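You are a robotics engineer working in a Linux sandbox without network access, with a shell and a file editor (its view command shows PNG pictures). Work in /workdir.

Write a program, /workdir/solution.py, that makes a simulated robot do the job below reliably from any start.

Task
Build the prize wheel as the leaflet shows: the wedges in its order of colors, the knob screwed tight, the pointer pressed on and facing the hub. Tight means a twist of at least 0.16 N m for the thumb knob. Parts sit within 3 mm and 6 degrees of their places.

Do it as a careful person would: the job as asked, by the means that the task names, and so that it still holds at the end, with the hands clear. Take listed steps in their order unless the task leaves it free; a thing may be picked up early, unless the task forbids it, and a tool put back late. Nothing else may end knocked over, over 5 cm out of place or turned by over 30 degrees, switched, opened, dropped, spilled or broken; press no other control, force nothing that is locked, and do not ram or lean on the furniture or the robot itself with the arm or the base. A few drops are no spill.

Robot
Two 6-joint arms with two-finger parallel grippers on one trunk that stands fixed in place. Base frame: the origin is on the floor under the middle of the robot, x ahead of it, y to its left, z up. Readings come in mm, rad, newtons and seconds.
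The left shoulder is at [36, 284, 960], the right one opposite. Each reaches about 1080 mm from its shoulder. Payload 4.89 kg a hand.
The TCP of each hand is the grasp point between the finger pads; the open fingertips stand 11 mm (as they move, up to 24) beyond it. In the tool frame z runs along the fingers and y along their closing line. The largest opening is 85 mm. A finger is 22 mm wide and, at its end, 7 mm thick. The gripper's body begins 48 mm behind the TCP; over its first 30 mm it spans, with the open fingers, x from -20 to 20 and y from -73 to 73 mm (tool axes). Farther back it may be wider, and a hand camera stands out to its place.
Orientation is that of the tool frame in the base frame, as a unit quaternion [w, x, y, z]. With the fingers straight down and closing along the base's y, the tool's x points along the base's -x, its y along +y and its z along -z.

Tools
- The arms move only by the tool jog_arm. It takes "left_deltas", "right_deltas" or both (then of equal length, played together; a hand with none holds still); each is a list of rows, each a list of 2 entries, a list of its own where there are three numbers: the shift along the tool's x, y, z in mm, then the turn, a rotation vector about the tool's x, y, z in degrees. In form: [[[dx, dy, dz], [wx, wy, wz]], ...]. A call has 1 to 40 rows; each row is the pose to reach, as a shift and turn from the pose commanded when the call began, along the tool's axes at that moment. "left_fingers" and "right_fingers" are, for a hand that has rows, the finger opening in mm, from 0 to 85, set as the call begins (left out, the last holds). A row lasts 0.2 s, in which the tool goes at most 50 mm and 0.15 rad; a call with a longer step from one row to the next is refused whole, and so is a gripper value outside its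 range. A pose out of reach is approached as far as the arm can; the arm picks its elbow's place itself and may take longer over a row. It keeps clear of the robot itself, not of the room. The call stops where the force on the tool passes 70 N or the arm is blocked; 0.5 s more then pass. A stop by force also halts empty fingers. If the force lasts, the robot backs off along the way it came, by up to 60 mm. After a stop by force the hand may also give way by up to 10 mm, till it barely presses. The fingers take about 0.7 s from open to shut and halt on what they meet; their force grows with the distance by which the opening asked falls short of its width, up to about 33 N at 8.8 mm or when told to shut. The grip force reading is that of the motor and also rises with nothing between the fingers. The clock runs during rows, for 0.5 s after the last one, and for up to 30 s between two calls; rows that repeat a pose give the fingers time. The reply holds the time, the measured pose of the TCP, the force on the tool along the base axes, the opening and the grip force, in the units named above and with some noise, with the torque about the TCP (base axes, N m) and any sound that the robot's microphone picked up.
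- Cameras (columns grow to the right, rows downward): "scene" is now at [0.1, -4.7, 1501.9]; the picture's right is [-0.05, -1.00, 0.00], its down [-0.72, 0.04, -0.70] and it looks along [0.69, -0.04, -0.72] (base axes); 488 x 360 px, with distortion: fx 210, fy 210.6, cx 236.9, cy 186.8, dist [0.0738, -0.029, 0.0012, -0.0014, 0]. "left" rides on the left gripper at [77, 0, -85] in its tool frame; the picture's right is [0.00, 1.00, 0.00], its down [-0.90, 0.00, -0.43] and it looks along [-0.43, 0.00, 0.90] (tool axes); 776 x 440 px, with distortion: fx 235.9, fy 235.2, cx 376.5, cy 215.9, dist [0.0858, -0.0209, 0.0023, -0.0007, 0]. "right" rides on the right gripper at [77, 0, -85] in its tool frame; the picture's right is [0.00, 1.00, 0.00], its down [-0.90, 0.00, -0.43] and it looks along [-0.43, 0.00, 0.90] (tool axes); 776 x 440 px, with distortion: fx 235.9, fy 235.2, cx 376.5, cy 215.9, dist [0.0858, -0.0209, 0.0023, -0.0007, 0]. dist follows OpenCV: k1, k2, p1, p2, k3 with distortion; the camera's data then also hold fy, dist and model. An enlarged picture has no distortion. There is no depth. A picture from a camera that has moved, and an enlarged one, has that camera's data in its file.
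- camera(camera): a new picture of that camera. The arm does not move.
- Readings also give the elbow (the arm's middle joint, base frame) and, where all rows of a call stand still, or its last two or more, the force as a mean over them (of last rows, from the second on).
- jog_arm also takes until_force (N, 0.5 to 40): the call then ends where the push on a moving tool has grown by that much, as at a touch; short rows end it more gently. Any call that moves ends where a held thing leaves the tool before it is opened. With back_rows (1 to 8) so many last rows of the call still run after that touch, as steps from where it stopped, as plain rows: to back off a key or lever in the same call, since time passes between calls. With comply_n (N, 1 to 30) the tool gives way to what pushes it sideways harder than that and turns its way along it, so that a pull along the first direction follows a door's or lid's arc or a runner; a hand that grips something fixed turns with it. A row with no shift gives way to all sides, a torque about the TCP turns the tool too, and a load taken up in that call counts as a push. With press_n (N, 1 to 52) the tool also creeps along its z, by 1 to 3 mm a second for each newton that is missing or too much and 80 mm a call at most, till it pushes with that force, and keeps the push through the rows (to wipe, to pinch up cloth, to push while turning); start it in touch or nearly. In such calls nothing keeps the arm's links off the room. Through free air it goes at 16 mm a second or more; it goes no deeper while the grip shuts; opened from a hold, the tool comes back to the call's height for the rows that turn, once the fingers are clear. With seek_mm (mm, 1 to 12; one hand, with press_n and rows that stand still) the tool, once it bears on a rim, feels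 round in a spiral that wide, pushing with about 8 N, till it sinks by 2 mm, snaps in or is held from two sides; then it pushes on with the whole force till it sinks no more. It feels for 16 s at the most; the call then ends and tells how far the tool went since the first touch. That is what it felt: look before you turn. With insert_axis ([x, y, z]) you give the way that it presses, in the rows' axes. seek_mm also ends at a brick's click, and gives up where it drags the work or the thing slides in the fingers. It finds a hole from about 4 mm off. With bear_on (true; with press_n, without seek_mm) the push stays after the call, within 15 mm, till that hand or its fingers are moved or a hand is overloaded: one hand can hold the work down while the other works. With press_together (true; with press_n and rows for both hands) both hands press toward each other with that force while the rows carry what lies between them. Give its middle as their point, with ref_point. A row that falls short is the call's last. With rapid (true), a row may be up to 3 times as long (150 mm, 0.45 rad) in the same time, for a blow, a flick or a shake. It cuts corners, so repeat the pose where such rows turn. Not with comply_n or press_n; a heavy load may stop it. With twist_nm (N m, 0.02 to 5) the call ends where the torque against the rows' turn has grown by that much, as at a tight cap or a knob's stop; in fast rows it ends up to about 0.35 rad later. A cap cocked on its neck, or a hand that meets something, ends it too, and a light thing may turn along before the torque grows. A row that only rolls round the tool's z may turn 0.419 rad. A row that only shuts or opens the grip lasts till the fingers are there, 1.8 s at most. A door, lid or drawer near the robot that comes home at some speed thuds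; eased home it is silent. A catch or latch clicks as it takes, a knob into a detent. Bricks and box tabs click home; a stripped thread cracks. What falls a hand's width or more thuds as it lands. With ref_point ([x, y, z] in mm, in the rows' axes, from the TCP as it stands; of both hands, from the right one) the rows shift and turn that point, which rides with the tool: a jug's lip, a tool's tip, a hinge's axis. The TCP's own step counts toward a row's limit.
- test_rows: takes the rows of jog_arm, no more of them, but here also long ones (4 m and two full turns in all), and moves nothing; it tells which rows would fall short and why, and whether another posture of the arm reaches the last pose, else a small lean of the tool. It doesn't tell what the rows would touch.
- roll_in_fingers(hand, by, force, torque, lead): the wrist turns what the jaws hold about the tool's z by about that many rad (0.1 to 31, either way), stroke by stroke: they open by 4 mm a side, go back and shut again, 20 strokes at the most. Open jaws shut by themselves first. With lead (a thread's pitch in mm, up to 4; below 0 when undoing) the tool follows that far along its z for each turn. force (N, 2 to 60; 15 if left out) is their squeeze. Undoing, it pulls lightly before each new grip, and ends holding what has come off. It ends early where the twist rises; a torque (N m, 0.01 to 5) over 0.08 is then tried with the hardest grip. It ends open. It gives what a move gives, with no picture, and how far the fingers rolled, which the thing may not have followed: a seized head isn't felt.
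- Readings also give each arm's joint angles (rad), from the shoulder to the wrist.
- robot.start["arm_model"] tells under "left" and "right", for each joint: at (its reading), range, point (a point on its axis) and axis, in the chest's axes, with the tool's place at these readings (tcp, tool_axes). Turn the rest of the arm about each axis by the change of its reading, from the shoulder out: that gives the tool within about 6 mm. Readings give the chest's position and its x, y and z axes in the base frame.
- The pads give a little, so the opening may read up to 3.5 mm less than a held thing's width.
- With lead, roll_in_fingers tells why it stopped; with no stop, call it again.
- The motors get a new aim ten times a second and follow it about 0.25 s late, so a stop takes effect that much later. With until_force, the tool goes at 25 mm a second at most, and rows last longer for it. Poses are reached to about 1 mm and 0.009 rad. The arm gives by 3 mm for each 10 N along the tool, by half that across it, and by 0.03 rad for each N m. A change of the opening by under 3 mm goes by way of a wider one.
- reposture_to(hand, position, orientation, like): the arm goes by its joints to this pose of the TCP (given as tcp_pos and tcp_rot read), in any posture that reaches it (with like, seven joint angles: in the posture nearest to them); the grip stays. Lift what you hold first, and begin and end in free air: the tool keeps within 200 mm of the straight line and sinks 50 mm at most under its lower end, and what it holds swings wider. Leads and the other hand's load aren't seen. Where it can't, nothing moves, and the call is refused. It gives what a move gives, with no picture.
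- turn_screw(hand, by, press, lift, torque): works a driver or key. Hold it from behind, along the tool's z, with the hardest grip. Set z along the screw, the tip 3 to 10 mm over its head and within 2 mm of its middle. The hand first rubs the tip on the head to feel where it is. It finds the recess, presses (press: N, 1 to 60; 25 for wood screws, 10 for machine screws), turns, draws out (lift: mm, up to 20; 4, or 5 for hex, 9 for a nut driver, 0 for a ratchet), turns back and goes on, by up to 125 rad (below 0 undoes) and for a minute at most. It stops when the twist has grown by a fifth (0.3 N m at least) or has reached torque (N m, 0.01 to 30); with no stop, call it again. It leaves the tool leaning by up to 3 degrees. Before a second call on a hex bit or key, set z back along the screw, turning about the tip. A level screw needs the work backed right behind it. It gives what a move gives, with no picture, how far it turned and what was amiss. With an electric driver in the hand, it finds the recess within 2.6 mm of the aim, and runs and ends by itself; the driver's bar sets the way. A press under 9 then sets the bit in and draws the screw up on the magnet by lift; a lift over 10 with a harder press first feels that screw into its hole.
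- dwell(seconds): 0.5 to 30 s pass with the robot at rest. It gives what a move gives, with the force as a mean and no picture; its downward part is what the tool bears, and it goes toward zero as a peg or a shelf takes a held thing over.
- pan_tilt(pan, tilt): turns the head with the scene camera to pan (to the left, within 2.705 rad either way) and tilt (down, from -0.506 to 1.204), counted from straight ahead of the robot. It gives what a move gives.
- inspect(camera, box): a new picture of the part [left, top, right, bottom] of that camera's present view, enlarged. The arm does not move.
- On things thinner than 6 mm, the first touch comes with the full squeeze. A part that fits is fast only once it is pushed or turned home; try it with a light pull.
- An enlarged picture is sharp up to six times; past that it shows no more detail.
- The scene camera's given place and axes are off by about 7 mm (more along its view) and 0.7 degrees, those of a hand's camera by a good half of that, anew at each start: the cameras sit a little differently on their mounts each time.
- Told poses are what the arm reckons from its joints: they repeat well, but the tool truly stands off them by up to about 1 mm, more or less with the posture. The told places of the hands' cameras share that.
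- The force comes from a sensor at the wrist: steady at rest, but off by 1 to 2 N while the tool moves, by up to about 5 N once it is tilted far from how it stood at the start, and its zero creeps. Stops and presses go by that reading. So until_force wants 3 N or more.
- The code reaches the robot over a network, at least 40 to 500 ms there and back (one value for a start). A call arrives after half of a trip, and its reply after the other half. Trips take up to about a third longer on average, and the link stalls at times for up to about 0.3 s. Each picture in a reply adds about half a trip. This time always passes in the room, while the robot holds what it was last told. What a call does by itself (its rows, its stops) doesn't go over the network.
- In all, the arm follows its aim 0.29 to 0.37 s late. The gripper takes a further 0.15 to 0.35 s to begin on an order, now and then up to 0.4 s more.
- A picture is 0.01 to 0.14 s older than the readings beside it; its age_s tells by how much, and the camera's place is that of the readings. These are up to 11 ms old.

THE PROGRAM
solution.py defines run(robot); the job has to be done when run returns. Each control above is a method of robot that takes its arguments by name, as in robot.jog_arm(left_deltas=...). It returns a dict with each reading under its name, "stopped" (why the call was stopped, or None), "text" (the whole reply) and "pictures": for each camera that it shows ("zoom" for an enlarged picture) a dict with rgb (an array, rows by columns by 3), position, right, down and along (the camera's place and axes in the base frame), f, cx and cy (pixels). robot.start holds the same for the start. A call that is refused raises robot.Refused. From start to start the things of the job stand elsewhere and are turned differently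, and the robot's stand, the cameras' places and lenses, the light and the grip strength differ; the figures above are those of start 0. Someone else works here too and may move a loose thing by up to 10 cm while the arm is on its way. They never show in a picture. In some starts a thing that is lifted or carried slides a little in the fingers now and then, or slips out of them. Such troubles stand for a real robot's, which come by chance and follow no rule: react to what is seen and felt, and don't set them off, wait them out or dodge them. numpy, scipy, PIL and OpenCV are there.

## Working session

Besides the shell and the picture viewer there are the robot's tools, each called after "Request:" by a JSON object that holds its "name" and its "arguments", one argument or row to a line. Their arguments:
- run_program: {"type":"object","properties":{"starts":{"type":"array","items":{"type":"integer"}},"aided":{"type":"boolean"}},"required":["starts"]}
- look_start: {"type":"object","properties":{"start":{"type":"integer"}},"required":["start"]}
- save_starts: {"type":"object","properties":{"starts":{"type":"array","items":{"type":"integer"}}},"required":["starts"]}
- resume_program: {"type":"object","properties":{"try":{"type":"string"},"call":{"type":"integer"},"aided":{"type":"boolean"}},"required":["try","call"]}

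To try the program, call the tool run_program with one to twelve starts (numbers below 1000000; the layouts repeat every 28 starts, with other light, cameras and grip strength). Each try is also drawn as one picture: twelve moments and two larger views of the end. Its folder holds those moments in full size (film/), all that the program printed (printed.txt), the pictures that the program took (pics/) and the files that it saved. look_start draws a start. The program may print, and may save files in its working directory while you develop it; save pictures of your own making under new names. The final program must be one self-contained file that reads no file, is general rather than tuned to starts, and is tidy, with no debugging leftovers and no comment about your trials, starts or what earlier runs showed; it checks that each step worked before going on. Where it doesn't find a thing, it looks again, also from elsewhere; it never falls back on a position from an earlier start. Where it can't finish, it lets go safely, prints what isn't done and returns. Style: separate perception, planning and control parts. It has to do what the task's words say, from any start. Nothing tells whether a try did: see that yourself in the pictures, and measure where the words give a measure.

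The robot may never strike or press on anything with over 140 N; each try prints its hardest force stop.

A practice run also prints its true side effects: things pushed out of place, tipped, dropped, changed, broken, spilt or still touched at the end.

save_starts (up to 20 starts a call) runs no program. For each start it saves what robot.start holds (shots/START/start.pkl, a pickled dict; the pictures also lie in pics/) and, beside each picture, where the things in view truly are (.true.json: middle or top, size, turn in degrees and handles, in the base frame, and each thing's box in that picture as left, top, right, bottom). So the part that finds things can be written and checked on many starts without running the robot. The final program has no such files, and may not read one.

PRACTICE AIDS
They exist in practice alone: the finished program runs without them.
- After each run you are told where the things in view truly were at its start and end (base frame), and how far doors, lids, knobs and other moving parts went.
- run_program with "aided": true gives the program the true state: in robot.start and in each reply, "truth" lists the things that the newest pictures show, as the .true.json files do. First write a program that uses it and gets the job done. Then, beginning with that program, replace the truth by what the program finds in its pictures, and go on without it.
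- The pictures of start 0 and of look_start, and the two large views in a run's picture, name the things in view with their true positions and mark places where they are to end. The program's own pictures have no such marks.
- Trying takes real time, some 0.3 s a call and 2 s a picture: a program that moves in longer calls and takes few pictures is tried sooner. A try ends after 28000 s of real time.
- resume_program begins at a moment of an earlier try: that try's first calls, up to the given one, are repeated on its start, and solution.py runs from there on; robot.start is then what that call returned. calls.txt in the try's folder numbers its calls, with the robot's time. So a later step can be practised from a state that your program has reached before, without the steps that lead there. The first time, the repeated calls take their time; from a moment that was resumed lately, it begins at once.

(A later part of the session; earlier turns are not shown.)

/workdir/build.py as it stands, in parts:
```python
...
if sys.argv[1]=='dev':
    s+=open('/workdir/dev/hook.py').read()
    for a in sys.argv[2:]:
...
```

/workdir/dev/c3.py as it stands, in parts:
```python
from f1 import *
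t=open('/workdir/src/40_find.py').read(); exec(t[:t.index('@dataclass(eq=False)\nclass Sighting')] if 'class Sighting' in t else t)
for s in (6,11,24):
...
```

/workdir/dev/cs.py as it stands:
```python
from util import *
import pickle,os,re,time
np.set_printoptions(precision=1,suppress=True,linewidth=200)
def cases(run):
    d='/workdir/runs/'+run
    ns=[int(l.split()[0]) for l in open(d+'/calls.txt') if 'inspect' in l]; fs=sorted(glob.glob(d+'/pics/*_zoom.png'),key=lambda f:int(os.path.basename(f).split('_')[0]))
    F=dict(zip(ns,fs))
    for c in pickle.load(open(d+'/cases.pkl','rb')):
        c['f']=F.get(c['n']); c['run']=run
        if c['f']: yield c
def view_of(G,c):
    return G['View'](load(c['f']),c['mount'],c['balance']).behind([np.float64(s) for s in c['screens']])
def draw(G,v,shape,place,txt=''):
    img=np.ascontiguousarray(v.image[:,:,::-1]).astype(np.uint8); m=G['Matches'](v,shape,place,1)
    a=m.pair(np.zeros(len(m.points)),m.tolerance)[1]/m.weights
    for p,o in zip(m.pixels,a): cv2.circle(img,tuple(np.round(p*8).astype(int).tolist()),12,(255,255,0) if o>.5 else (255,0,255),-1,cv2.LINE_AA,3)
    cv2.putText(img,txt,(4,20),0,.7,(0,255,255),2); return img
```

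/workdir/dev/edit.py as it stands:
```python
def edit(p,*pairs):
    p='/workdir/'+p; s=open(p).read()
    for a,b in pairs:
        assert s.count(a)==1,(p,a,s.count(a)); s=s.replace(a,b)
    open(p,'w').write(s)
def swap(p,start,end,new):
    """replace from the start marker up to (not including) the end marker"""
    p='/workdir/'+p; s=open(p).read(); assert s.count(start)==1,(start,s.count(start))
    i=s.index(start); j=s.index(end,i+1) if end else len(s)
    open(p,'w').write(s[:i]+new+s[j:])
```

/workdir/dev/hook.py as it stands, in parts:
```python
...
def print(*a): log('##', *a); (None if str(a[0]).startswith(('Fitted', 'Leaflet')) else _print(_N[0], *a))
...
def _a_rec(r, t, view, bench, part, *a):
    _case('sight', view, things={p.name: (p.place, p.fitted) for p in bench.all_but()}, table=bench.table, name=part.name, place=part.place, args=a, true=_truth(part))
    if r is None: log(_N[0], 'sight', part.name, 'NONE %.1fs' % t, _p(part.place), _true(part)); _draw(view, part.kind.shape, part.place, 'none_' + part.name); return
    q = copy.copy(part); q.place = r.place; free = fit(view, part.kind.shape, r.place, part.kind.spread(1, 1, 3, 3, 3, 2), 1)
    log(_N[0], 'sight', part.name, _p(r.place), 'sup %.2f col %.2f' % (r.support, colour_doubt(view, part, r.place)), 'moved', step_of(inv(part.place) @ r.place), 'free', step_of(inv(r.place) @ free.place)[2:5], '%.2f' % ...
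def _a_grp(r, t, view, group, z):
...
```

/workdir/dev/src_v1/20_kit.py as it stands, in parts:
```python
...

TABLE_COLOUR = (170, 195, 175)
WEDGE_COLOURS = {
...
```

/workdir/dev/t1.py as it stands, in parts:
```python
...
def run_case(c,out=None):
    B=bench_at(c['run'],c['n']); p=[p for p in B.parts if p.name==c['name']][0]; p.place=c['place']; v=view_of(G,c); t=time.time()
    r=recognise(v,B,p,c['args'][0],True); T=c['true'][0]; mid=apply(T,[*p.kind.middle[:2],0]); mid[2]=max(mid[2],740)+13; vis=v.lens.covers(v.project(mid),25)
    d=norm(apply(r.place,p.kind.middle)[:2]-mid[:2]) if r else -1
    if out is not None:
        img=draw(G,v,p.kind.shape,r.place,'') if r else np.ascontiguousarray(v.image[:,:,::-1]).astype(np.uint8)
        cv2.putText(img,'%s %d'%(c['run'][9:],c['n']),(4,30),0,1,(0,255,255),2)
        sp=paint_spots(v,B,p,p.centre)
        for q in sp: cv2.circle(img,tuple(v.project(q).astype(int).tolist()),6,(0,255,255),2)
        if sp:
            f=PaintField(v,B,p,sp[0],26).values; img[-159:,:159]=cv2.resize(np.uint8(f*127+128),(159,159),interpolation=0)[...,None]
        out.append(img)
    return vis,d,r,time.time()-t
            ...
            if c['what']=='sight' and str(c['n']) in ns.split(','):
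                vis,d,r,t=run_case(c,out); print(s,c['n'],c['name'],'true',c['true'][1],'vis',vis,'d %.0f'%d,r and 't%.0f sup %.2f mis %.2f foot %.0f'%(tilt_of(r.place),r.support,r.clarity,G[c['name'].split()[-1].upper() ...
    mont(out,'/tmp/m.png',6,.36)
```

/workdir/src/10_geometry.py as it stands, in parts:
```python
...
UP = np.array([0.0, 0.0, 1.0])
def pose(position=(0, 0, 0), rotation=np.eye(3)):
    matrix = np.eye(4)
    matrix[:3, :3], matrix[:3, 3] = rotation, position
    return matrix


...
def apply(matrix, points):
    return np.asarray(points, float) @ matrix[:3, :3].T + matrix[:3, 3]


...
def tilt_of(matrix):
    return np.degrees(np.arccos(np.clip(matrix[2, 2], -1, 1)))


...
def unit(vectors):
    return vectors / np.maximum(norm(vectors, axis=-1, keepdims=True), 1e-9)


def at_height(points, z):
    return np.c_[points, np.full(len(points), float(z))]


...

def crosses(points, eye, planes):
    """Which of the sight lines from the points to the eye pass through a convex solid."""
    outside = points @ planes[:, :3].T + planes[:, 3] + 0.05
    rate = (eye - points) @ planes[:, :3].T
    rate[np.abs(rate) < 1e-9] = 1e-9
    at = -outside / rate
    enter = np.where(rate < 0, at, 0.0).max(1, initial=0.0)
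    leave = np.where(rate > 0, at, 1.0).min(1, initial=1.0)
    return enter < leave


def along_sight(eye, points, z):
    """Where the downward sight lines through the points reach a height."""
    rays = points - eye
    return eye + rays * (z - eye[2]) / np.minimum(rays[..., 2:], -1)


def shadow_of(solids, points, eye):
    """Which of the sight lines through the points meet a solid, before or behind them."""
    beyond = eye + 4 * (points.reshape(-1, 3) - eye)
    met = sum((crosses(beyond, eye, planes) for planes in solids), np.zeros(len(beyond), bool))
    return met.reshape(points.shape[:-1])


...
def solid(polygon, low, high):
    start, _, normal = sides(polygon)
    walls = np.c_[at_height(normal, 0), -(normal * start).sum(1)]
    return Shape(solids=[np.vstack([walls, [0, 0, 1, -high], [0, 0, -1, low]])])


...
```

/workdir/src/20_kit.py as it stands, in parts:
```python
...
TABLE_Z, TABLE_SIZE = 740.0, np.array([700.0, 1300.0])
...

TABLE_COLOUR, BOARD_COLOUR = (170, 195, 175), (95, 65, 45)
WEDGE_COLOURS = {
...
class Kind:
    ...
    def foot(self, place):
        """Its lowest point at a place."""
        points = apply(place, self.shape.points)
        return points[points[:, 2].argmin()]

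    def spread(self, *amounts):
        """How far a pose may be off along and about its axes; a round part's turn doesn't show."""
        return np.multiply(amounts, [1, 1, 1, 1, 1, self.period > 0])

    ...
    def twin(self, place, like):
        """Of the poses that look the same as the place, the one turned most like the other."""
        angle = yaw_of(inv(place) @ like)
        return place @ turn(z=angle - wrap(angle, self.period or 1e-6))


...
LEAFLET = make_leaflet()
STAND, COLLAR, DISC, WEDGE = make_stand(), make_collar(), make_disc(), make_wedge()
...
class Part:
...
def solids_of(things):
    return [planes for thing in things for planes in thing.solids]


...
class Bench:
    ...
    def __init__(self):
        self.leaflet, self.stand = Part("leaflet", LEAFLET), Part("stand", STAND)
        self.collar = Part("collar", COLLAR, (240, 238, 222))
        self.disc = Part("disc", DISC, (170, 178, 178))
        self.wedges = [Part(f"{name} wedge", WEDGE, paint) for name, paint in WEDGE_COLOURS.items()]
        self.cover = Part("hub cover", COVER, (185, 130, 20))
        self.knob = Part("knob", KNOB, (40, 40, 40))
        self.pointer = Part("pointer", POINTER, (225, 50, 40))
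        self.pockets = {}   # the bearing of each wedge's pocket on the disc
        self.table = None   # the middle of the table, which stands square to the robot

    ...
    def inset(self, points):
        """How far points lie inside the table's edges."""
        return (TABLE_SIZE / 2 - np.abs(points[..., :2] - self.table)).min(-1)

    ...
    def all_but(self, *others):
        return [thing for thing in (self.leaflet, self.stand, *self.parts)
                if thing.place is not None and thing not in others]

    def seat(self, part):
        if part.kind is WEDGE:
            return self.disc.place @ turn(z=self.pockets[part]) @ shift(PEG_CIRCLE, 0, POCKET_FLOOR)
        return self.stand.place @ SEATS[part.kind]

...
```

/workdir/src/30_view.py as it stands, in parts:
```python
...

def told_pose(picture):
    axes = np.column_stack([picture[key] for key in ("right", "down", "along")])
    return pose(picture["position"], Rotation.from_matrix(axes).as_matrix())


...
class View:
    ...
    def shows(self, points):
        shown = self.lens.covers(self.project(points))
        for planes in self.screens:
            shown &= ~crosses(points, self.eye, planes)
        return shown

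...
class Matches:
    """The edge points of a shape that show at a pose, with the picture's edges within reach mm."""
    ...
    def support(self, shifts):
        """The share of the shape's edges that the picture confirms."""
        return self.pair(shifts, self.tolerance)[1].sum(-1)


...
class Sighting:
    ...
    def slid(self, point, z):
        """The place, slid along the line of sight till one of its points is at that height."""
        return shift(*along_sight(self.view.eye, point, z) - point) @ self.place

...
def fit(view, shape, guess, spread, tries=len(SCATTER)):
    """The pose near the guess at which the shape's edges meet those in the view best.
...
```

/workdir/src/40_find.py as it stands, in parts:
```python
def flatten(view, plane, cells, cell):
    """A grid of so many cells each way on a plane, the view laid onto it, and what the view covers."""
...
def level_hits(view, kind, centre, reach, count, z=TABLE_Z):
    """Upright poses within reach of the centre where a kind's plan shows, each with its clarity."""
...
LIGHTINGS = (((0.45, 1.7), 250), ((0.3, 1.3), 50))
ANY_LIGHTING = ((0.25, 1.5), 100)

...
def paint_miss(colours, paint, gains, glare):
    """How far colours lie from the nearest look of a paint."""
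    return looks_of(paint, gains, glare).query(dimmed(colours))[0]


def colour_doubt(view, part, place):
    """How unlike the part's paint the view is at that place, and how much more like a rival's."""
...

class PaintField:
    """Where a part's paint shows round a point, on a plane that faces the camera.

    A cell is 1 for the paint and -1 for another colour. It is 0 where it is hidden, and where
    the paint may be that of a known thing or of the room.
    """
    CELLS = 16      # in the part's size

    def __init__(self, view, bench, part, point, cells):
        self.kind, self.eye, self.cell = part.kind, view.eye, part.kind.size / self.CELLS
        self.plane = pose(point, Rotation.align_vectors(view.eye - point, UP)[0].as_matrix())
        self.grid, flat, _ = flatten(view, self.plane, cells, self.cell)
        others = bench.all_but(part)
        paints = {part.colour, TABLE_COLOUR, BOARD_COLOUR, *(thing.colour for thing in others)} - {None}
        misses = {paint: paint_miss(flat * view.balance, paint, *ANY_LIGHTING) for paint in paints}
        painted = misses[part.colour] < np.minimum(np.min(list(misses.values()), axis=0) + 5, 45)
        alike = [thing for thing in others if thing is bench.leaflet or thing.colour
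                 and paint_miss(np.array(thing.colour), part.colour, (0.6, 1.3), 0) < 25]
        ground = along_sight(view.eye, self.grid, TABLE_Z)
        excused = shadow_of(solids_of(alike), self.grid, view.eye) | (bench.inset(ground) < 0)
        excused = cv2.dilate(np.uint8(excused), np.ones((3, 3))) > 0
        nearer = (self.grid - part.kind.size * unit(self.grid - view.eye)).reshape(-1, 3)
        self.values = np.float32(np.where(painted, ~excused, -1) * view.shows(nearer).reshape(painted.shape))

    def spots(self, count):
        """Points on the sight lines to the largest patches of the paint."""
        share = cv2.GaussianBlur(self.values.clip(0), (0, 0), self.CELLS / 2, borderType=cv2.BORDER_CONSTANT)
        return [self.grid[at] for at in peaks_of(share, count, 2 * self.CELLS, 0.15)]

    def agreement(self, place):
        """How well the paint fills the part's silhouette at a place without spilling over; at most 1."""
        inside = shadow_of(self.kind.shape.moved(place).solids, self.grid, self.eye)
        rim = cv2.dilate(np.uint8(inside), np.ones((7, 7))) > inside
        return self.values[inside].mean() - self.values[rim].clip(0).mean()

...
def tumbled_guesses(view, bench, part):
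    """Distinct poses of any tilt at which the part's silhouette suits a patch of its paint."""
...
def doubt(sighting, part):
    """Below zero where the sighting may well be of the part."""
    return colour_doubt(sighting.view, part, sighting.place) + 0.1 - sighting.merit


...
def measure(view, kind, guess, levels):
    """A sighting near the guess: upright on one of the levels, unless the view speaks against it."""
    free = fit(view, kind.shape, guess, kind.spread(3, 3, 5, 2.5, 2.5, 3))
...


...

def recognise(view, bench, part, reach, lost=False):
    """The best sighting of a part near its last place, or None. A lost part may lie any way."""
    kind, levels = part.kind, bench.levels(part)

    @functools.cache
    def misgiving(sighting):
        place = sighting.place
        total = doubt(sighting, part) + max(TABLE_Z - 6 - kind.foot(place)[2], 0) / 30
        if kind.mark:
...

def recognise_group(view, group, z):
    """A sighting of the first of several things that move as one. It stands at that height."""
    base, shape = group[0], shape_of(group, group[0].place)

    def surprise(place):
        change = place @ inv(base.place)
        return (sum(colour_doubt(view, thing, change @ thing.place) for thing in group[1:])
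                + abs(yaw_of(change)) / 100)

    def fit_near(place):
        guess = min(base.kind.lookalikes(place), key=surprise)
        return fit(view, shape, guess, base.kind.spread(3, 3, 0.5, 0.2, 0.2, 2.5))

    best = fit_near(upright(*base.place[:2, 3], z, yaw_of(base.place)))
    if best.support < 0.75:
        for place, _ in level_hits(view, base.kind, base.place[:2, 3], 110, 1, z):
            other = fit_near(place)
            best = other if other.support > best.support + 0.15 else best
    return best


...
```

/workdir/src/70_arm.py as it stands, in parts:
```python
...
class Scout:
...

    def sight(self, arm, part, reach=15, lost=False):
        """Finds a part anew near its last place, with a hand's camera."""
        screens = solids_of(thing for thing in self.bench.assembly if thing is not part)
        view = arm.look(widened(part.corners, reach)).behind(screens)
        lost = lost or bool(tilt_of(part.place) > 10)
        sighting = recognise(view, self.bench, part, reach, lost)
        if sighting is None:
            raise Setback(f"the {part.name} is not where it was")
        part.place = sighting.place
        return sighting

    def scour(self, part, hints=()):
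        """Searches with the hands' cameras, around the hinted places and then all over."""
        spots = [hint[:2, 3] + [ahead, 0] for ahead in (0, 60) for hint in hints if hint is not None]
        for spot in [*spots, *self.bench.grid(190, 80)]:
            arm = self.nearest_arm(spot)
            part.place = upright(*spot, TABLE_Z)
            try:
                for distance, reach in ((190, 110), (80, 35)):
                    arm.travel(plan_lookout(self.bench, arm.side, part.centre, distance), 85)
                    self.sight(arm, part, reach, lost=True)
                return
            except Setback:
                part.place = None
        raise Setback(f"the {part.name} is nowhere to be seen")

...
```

View /tmp/m.png

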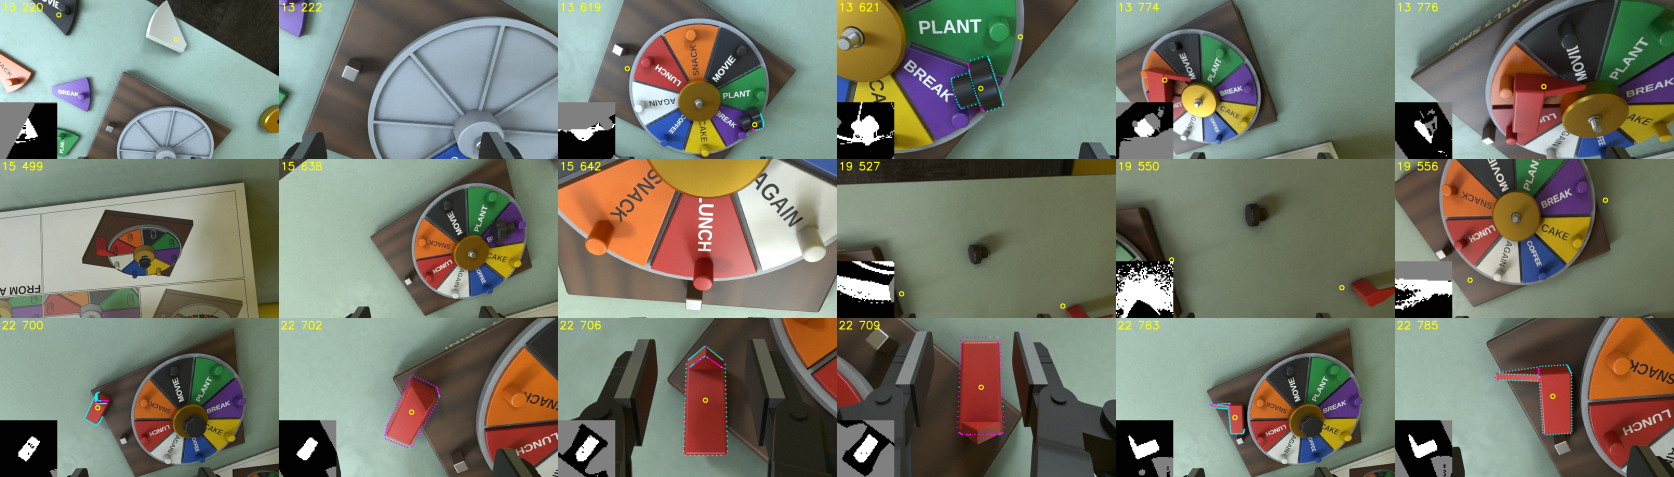

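```bash
cd /workdir/dev && cat > t2.py <<'EOF'
from t1 import *
for s,n,pts in (('19',527,[(392,262),(400,250),(180,375),(627,408),(300,300),(40,270)]),('19',550,[(385,150),(395,160),(155,280),(627,357)]),('13',621,[(390,230),(400,270),(380,205),(510,100)]),('13',220,[(460,75),(480,110),(440,100),(400,100)]),('13',776,[(360,260),(370,350),(420,230)])):
    c=[c for c in cases('016_start'+s) if c['n']==n][0]; v=view_of(G,c); im=cv2.blur(v.image,(5,5))*v.balance
    print(s,n,v.image.shape,v.balance*10,[im[y,x].round().astype(int).tolist() for x,y in pts])
EOF
python3 t2.py
```

```text
19 527 (443, 776, 3) [10.8 11.3 11.4] [[38, 33, 16], [25, 24, 12], [75, 84, 65], [103, 111, 89], [134, 154, 132], [64, 57, 49]]
19 550 (443, 776, 3) [10.8 11.3 11.4] [[37, 32, 15], [35, 31, 11], [73, 83, 64], [100, 108, 87]]
13 621 (443, 776, 3) [10.5  9.9  9.1] [[58, 62, 64], [54, 58, 61], [42, 41, 36], [113, 119, 115]]
13 220 (443, 776, 3) [10.5  9.9  9.1] [[193, 196, 177], [204, 208, 191], [193, 194, 174], [143, 169, 153]]
13 776 (443, 776, 3) [16.2 16.1 15.2] [[307, 143, 137], [279, 134, 129], [131, 26, 17]]
```

```bash
cd /workdir/dev && python3 - <<'EOF'
from edit import *
swap('src/40_find.py','class PaintField:','    def spots(self','''class PaintField:
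    """Where a part's paint shows round a point, on a plane that faces the camera.

    A cell is 1 for the paint and -1 for another colour. It is 0 where it is hidden, and where
    its colour may as well be that of the things known to be there.
    """
    CELLS = 16      # in the part's size

    def __init__(self, view, bench, part, point, cells):
        self.kind, self.eye, self.cell = part.kind, view.eye, part.kind.size / self.CELLS
        self.plane = pose(point, Rotation.align_vectors(view.eye - point, UP)[0].as_matrix())
        self.grid, flat, _ = flatten(view, self.plane, cells, self.cell)
        colours = flat * view.balance
        miss = paint_miss(colours, part.colour, *ANY_LIGHTING)
        rival = np.minimum(paint_miss(colours, TABLE_COLOUR, *LIGHTINGS[0]), 45)
        off_table = bench.inset(along_sight(view.eye, self.grid, TABLE_Z)) < 5
        rival[off_table] = np.minimum(rival, miss)[off_table]
        for thing in bench.all_but(part):
            there = grown(shadow_of(thing.solids, self.grid, view.eye), 1)
            other = paint_miss(colours[there], thing.colour or part.colour, *ANY_LIGHTING)
            rival[there] = np.minimum(rival[there], other)
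        nearer = (self.grid - part.kind.size * unit(self.grid - view.eye)).reshape(-1, 3)
        shown = view.shows(nearer).reshape(miss.shape)
        self.values = np.float32(np.trunc((rival - miss) / 8).clip(-1, 1) * shown)

''')
edit('src/40_find.py',("        rim = cv2.dilate(np.uint8(inside), np.ones((7, 7))) > inside\n","        rim = grown(inside, 3) & ~inside\n"))
edit('src/30_view.py',("def told_pose(",'''def grown(mask, cells):
    return cv2.dilate(np.uint8(mask), None, iterations=cells) > 0


def told_pose('''))
edit('src/20_kit.py',("TABLE_COLOUR, BOARD_COLOUR = (170, 195, 175), (95, 65, 45)","TABLE_COLOUR = (170, 195, 175)"),
("""        self.leaflet, self.stand = Part("leaflet", LEAFLET), Part("stand", STAND)
""","""        self.leaflet = Part("leaflet", LEAFLET)
        self.stand = Part("stand", STAND, (95, 65, 45))
"""),
("    def seat(self, part):",'''    def clearance(self, part, place):
        """How far the part, at a place, would be above what is under it."""
        points = apply(place, part.kind.shape.points)
        ground, sky = np.full(len(points), TABLE_Z), 200 * UP
        for planes in solids_of(self.all_but(part)):
            enter, leave = passage(at_height(points[:, :2], TABLE_Z), sky, planes)
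            ground = np.maximum(ground, TABLE_Z + sky[2] * leave * (enter < leave))
        return np.percentile(points[:, 2] - ground, 5)

    def seat(self, part):'''))
swap('src/10_geometry.py','def crosses(','def along_sight(','''def passage(starts, spans, planes):
    """The shares of their spans at which lines enter and leave a convex solid."""
    outside = starts @ planes[:, :3].T + planes[:, 3] + 0.05
    rate = spans @ planes[:, :3].T
    rate[np.abs(rate) < 1e-9] = 1e-9
    at = -outside / rate
    return (np.where(rate < 0, at, 0.0).max(1, initial=0.0),
            np.where(rate > 0, at, 1.0).min(1, initial=1.0))


def crosses(points, eye, planes):
    """Which of the sight lines from the points to the eye pass through a convex solid."""
    return np.less(*passage(points, eye - points, planes))


''')
swap('src/40_find.py','def recognise(view','def recognise_group(','''def settled(sighting, bench, part):
    """The sighting's place, slid along the line of sight till the part rests on something."""
    point = apply(sighting.place, part.kind.middle)
    places = [sighting.slid(point, point[2] + change) for change in range(-24, 25, 2)]
    return min(places, key=lambda place: abs(bench.clearance(part, place))
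               + abs(place - sighting.place)[2, 3] / 4)


def misgiving(sighting, bench, part, lost):
    """A closer judgement than doubt, which for a lost part includes its silhouette."""
    view, place, kind = sighting.view, sighting.place, part.kind
    total = doubt(sighting, part) + max(TABLE_Z - 6 - kind.foot(place)[2], 0) / 30
    if kind.mark:
        mark = Matches(view, kind.mark, place, 1)
        total += 4 * max(mark.weights.sum() / 3 - mark.support(0), 0)
    if lost:
        agreement = PaintField(view, bench, part, apply(place, kind.middle), 22).agreement(place)
        total += 0.15 + (0.6 - agreement) * (0.3 if tilt_of(place) < 45 else 0.8)
    if tilt_of(place) > 45:
        total += max(abs(bench.clearance(part, place)) - 4, 0) / 60
    return total


def recognise(view, bench, part, reach, lost=False):
    """The best sighting of a part near its last place, or None. A lost part may lie any way."""
    kind, levels = part.kind, bench.levels(part)
    judge = functools.cache(lambda sighting: misgiving(sighting, bench, part, lost))

    def level_sightings():
        heights = [part.place[2, 3], *TABLE_Z + np.arange(0, 75 * lost, 9)]
        hits = [hit for z in heights for hit in level_hits(view, kind, part.place[:2, 3], reach, 6, z)]
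        hits.sort(key=lambda hit: colour_doubt(view, part, hit[0]) - hit[1])
        return [measure(view, kind, place, levels) for place, _ in hits[:2 + len(heights)]]

    def tilted_sightings():
        for guess in tumbled_guesses(view, bench, part):
            rough = fit(view, kind.shape, guess, kind.spread(4, 4, 4, 6, 6, 6))
            yield measure(view, kind, settled(rough, bench, part), levels)

    best = measure(view, kind, part.place, levels)
    for sightings in (level_sightings, tilted_sightings)[:1 + lost]:
        if judge(best) > (-0.7 if lost else -0.55):
            best = min([best, *sightings()], key=judge)
    DBG.append((best, judge(best)))
    if best.support < 0.55 or judge(best) > -0.3:
        return None
    if tilt_of(best.place) > 10 and kind.foot(best.place)[2] < TABLE_Z + 6:
        best.place = best.slid(kind.foot(best.place), TABLE_Z)
    return replace(best, place=kind.twin(best.place, part.place))

DBG = []
''')
edit('dev/t1.py',("    d=norm(apply(r.place","    ok=r is not None; r=r or DBG[-1][0]; r.clarity=DBG[-1][1]; r.ok=ok\n    d=norm(apply(r.place"),
("'t%.0f sup %.2f mis %.2f foot %.0f'%(tilt_of","'%s t%.0f sup %.2f mis %.2f foot %.0f'%(r.ok,tilt_of"))
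EOF
time python3 t1.py 13:220,222,619,621,774,776 15:499,638,642 19:527,550,556 22:700,702,706,709,783,785
```

```text
13 220 white wedge true 144 vis True d 176 False t1 sup 0.74 mis 0.56 foot 800 6s
13 222 white wedge true 144 vis False d 186 False t179 sup 0.87 mis 0.19 foot 764 3s
13 619 knob true 94 vis True d 7 False t33 sup 0.37 mis 0.03 foot 783 13s
13 621 knob true 94 vis True d 10 False t2 sup 0.38 mis 0.09 foot 766 2s
13 774 pointer true 90 vis True d 1 True t89 sup 0.62 mis -0.33 foot 783 10s
13 776 pointer true 90 vis True d 17 False t5 sup 0.58 mis -0.01 foot 747 6s
15 499 knob true 94 vis False d 278 False t0 sup 0.31 mis 0.22 foot 740 7s
15 638 pointer true 90 vis False d 277 False t0 sup 0.48 mis 0.01 foot 740 7s
15 642 pointer true 90 vis False d 268 False t0 sup 0.45 mis 0.10 foot 740 3s
19 527 knob true 66 vis True d 2 True t105 sup 0.68 mis -0.42 foot 740 15s
19 550 knob true 66 vis True d 0 True t66 sup 0.78 mis -0.50 foot 740 16s
19 556 knob true 66 vis False d 193 False t106 sup 0.50 mis 0.16 foot 763 14s
22 700 pointer true 90 vis True d 2 True t90 sup 0.85 mis -0.85 foot 756 11s
22 702 pointer true 90 vis True d 1 True t90 sup 0.90 mis -0.83 foot 758 6s
22 706 pointer true 90 vis True d 1 True t90 sup 0.78 mis -0.80 foot 760 6s
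22 709 pointer true 90 vis True d 14 True t86 sup 0.67 mis -0.58 foot 757 6s
22 783 pointer true 90 vis True d 1 True t89 sup 0.79 mis -0.79 foot 758 10s
22 785 pointer true 90 vis True d 1 True t90 sup 0.87 mis -0.88 foot 760 7s
real	2m30.189s
user	3m17.065s
sys	0m8.623s
```

View /tmp/m.png

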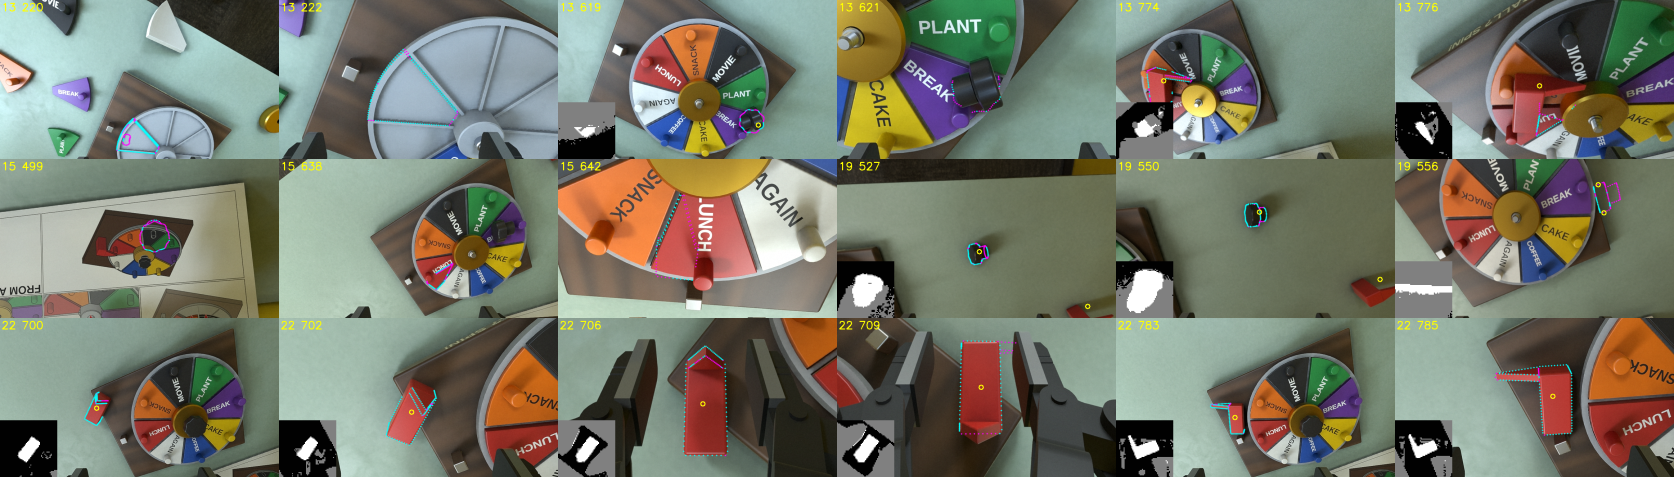

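```bash
cd /workdir/dev && python3 - <<'EOF'
from edit import *
swap('src/40_find.py','        rival = np.minimum(paint_miss(colours, TABLE_COLOUR','        nearer = ','''        on_table = bench.inset(along_sight(view.eye, self.grid, TABLE_Z)) > 5
        rival = np.where(on_table, paint_miss(colours, TABLE_COLOUR, *TABLE_LIGHTING), miss)
        for thing in bench.all_but(part):
            covered = shadow_of(thing.solids, self.grid, view.eye)
            near = grown(covered, 1)
            other = paint_miss(colours[near], thing.colour or part.colour, *ANY_LIGHTING)
            rival[~grown(~covered, 1)] = np.inf
            rival[near] = np.minimum(rival[near], other)
''')
edit('src/40_find.py',("np.trunc((rival - miss) / 8)","np.trunc((rival.clip(0, 45) - miss) / 8)"),
("ANY_LIGHTING = ((0.25, 1.5), 100)","ANY_LIGHTING, TABLE_LIGHTING = ((0.25, 1.6), 130), ((0.4, 1.4), 0)"))
EOF
time python3 t1.py 13:220,222,619,621,774,776 15:499,638,642 19:527,550,556 22:700,702,706,709,783,785
```

```text
13 220 white wedge true 144 vis True d 15 False t112 sup 0.67 mis -0.24 foot 739 10s
13 222 white wedge true 144 vis False d 186 False t179 sup 0.87 mis 0.14 foot 764 4s
13 619 knob true 94 vis True d 5 True t94 sup 0.70 mis -0.35 foot 778 12s
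13 621 knob true 94 vis True d 2 True t95 sup 0.70 mis -0.43 foot 781 4s
13 774 pointer true 90 vis True d 1 True t90 sup 0.62 mis -0.33 foot 783 11s
13 776 pointer true 90 vis True d 32 False t144 sup 0.43 mis -0.07 foot 784 6s
15 499 knob true 94 vis False d 278 False t0 sup 0.31 mis 0.20 foot 740 7s
15 638 pointer true 90 vis False d 277 False t0 sup 0.48 mis -0.01 foot 740 8s
15 642 pointer true 90 vis False d 268 False t0 sup 0.45 mis 0.06 foot 740 3s
19 527 knob true 66 vis True d 2 True t105 sup 0.68 mis -0.45 foot 740 15s
19 550 knob true 66 vis True d 1 True t108 sup 0.67 mis -0.42 foot 740 16s
19 556 knob true 66 vis False d 349 False t1 sup 0.37 mis 0.33 foot 767 9s
22 700 pointer true 90 vis True d 1 True t90 sup 0.85 mis -0.84 foot 757 11s
22 702 pointer true 90 vis True d 1 True t90 sup 0.90 mis -0.88 foot 758 7s
22 706 pointer true 90 vis True d 1 True t90 sup 0.78 mis -0.80 foot 760 6s
22 709 pointer true 90 vis True d 2 True t90 sup 0.87 mis -0.85 foot 760 6s
22 783 pointer true 90 vis True d 1 True t89 sup 0.79 mis -0.78 foot 758 11s
22 785 pointer true 90 vis True d 1 True t90 sup 0.87 mis -0.88 foot 760 7s
real	2m31.875s
user	3m18.856s
sys	0m8.979s
```

View /tmp/m.png

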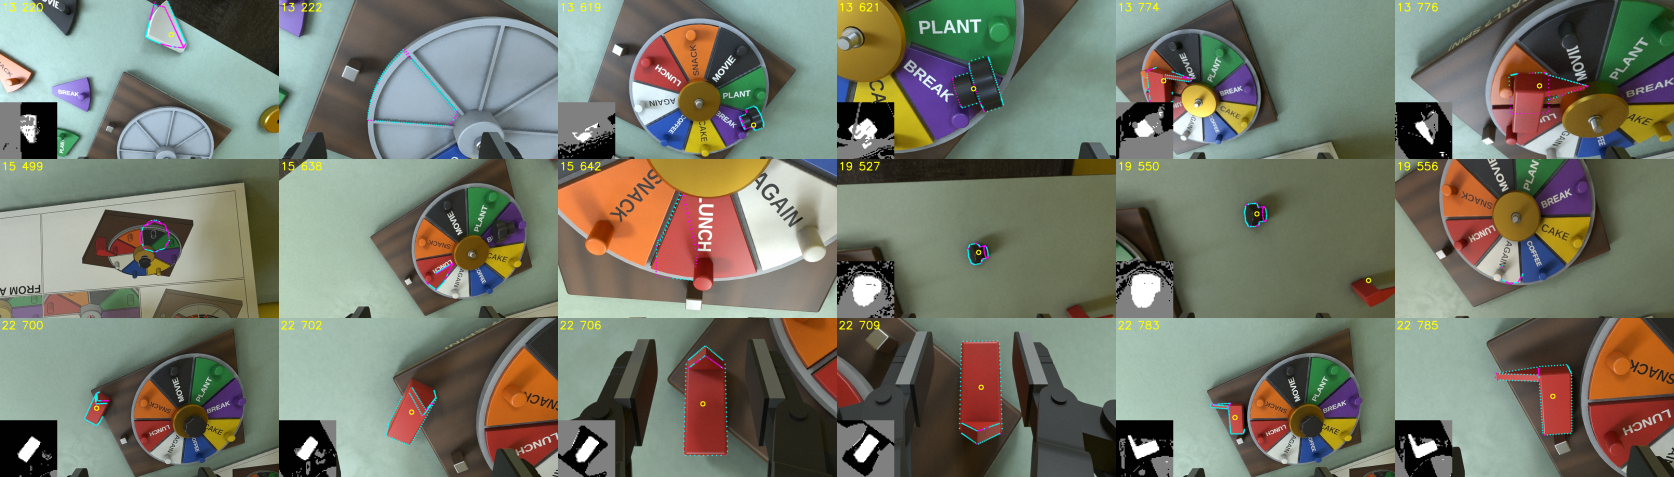

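```bash
cd /workdir/dev && python3 - <<'EOF'
from edit import *
edit('src/40_find.py',("    DBG.append((best, judge(best)))\n",""),("\nDBG = []\n","\n\n"),
("def recognise(view, bench, part, reach, lost=False):","def recognise(view, bench, part, reach, lost=False, leeway=0.0):"),
("    if best.support < 0.55 or judge(best) > -0.3:","    if best.support + leeway < 0.55 or judge(best) - leeway > -0.3:"))
edit('src/70_arm.py',("    def sight(self, arm, part, reach=15, lost=False):","    def sight(self, arm, part, reach=15, lost=False, leeway=0.0):"),
("recognise(view, self.bench, part, reach, lost)","recognise(view, self.bench, part, reach, lost, leeway)"),
("for distance, reach in ((190, 110), (80, 35)):","for distance, reach, leeway in ((190, 110, 0.2), (80, 35, 0)):"),
("self.sight(arm, part, reach, lost=True)","self.sight(arm, part, reach, lost=True, leeway=leeway)"))
edit('dev/t1.py',("    ok=r is not None; r=r or DBG[-1][0]; r.clarity=DBG[-1][1]; r.ok=ok\n","    r.clarity=misgiving(r,B,p,True); r.ok=r.clarity<-.3 and r.support>.55\n"),("c['args'][0],True)","c['args'][0],True,9)"))
edit('dev/hook.py',("'sup %.2f col %.2f' % (r.support, colour_doubt(view, part, r.place))","'sup %.2f col %.2f mis %.2f' % (r.support, colour_doubt(view, part, r.place), misgiving(r, bench, part, a[1]))"))
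EOF
cd .. && python3 build.py final && python3 dev/lint.py | tail -5; python3 build.py dev
```

```text
2005 lines
46 long lines of 2005
2098 lines
```

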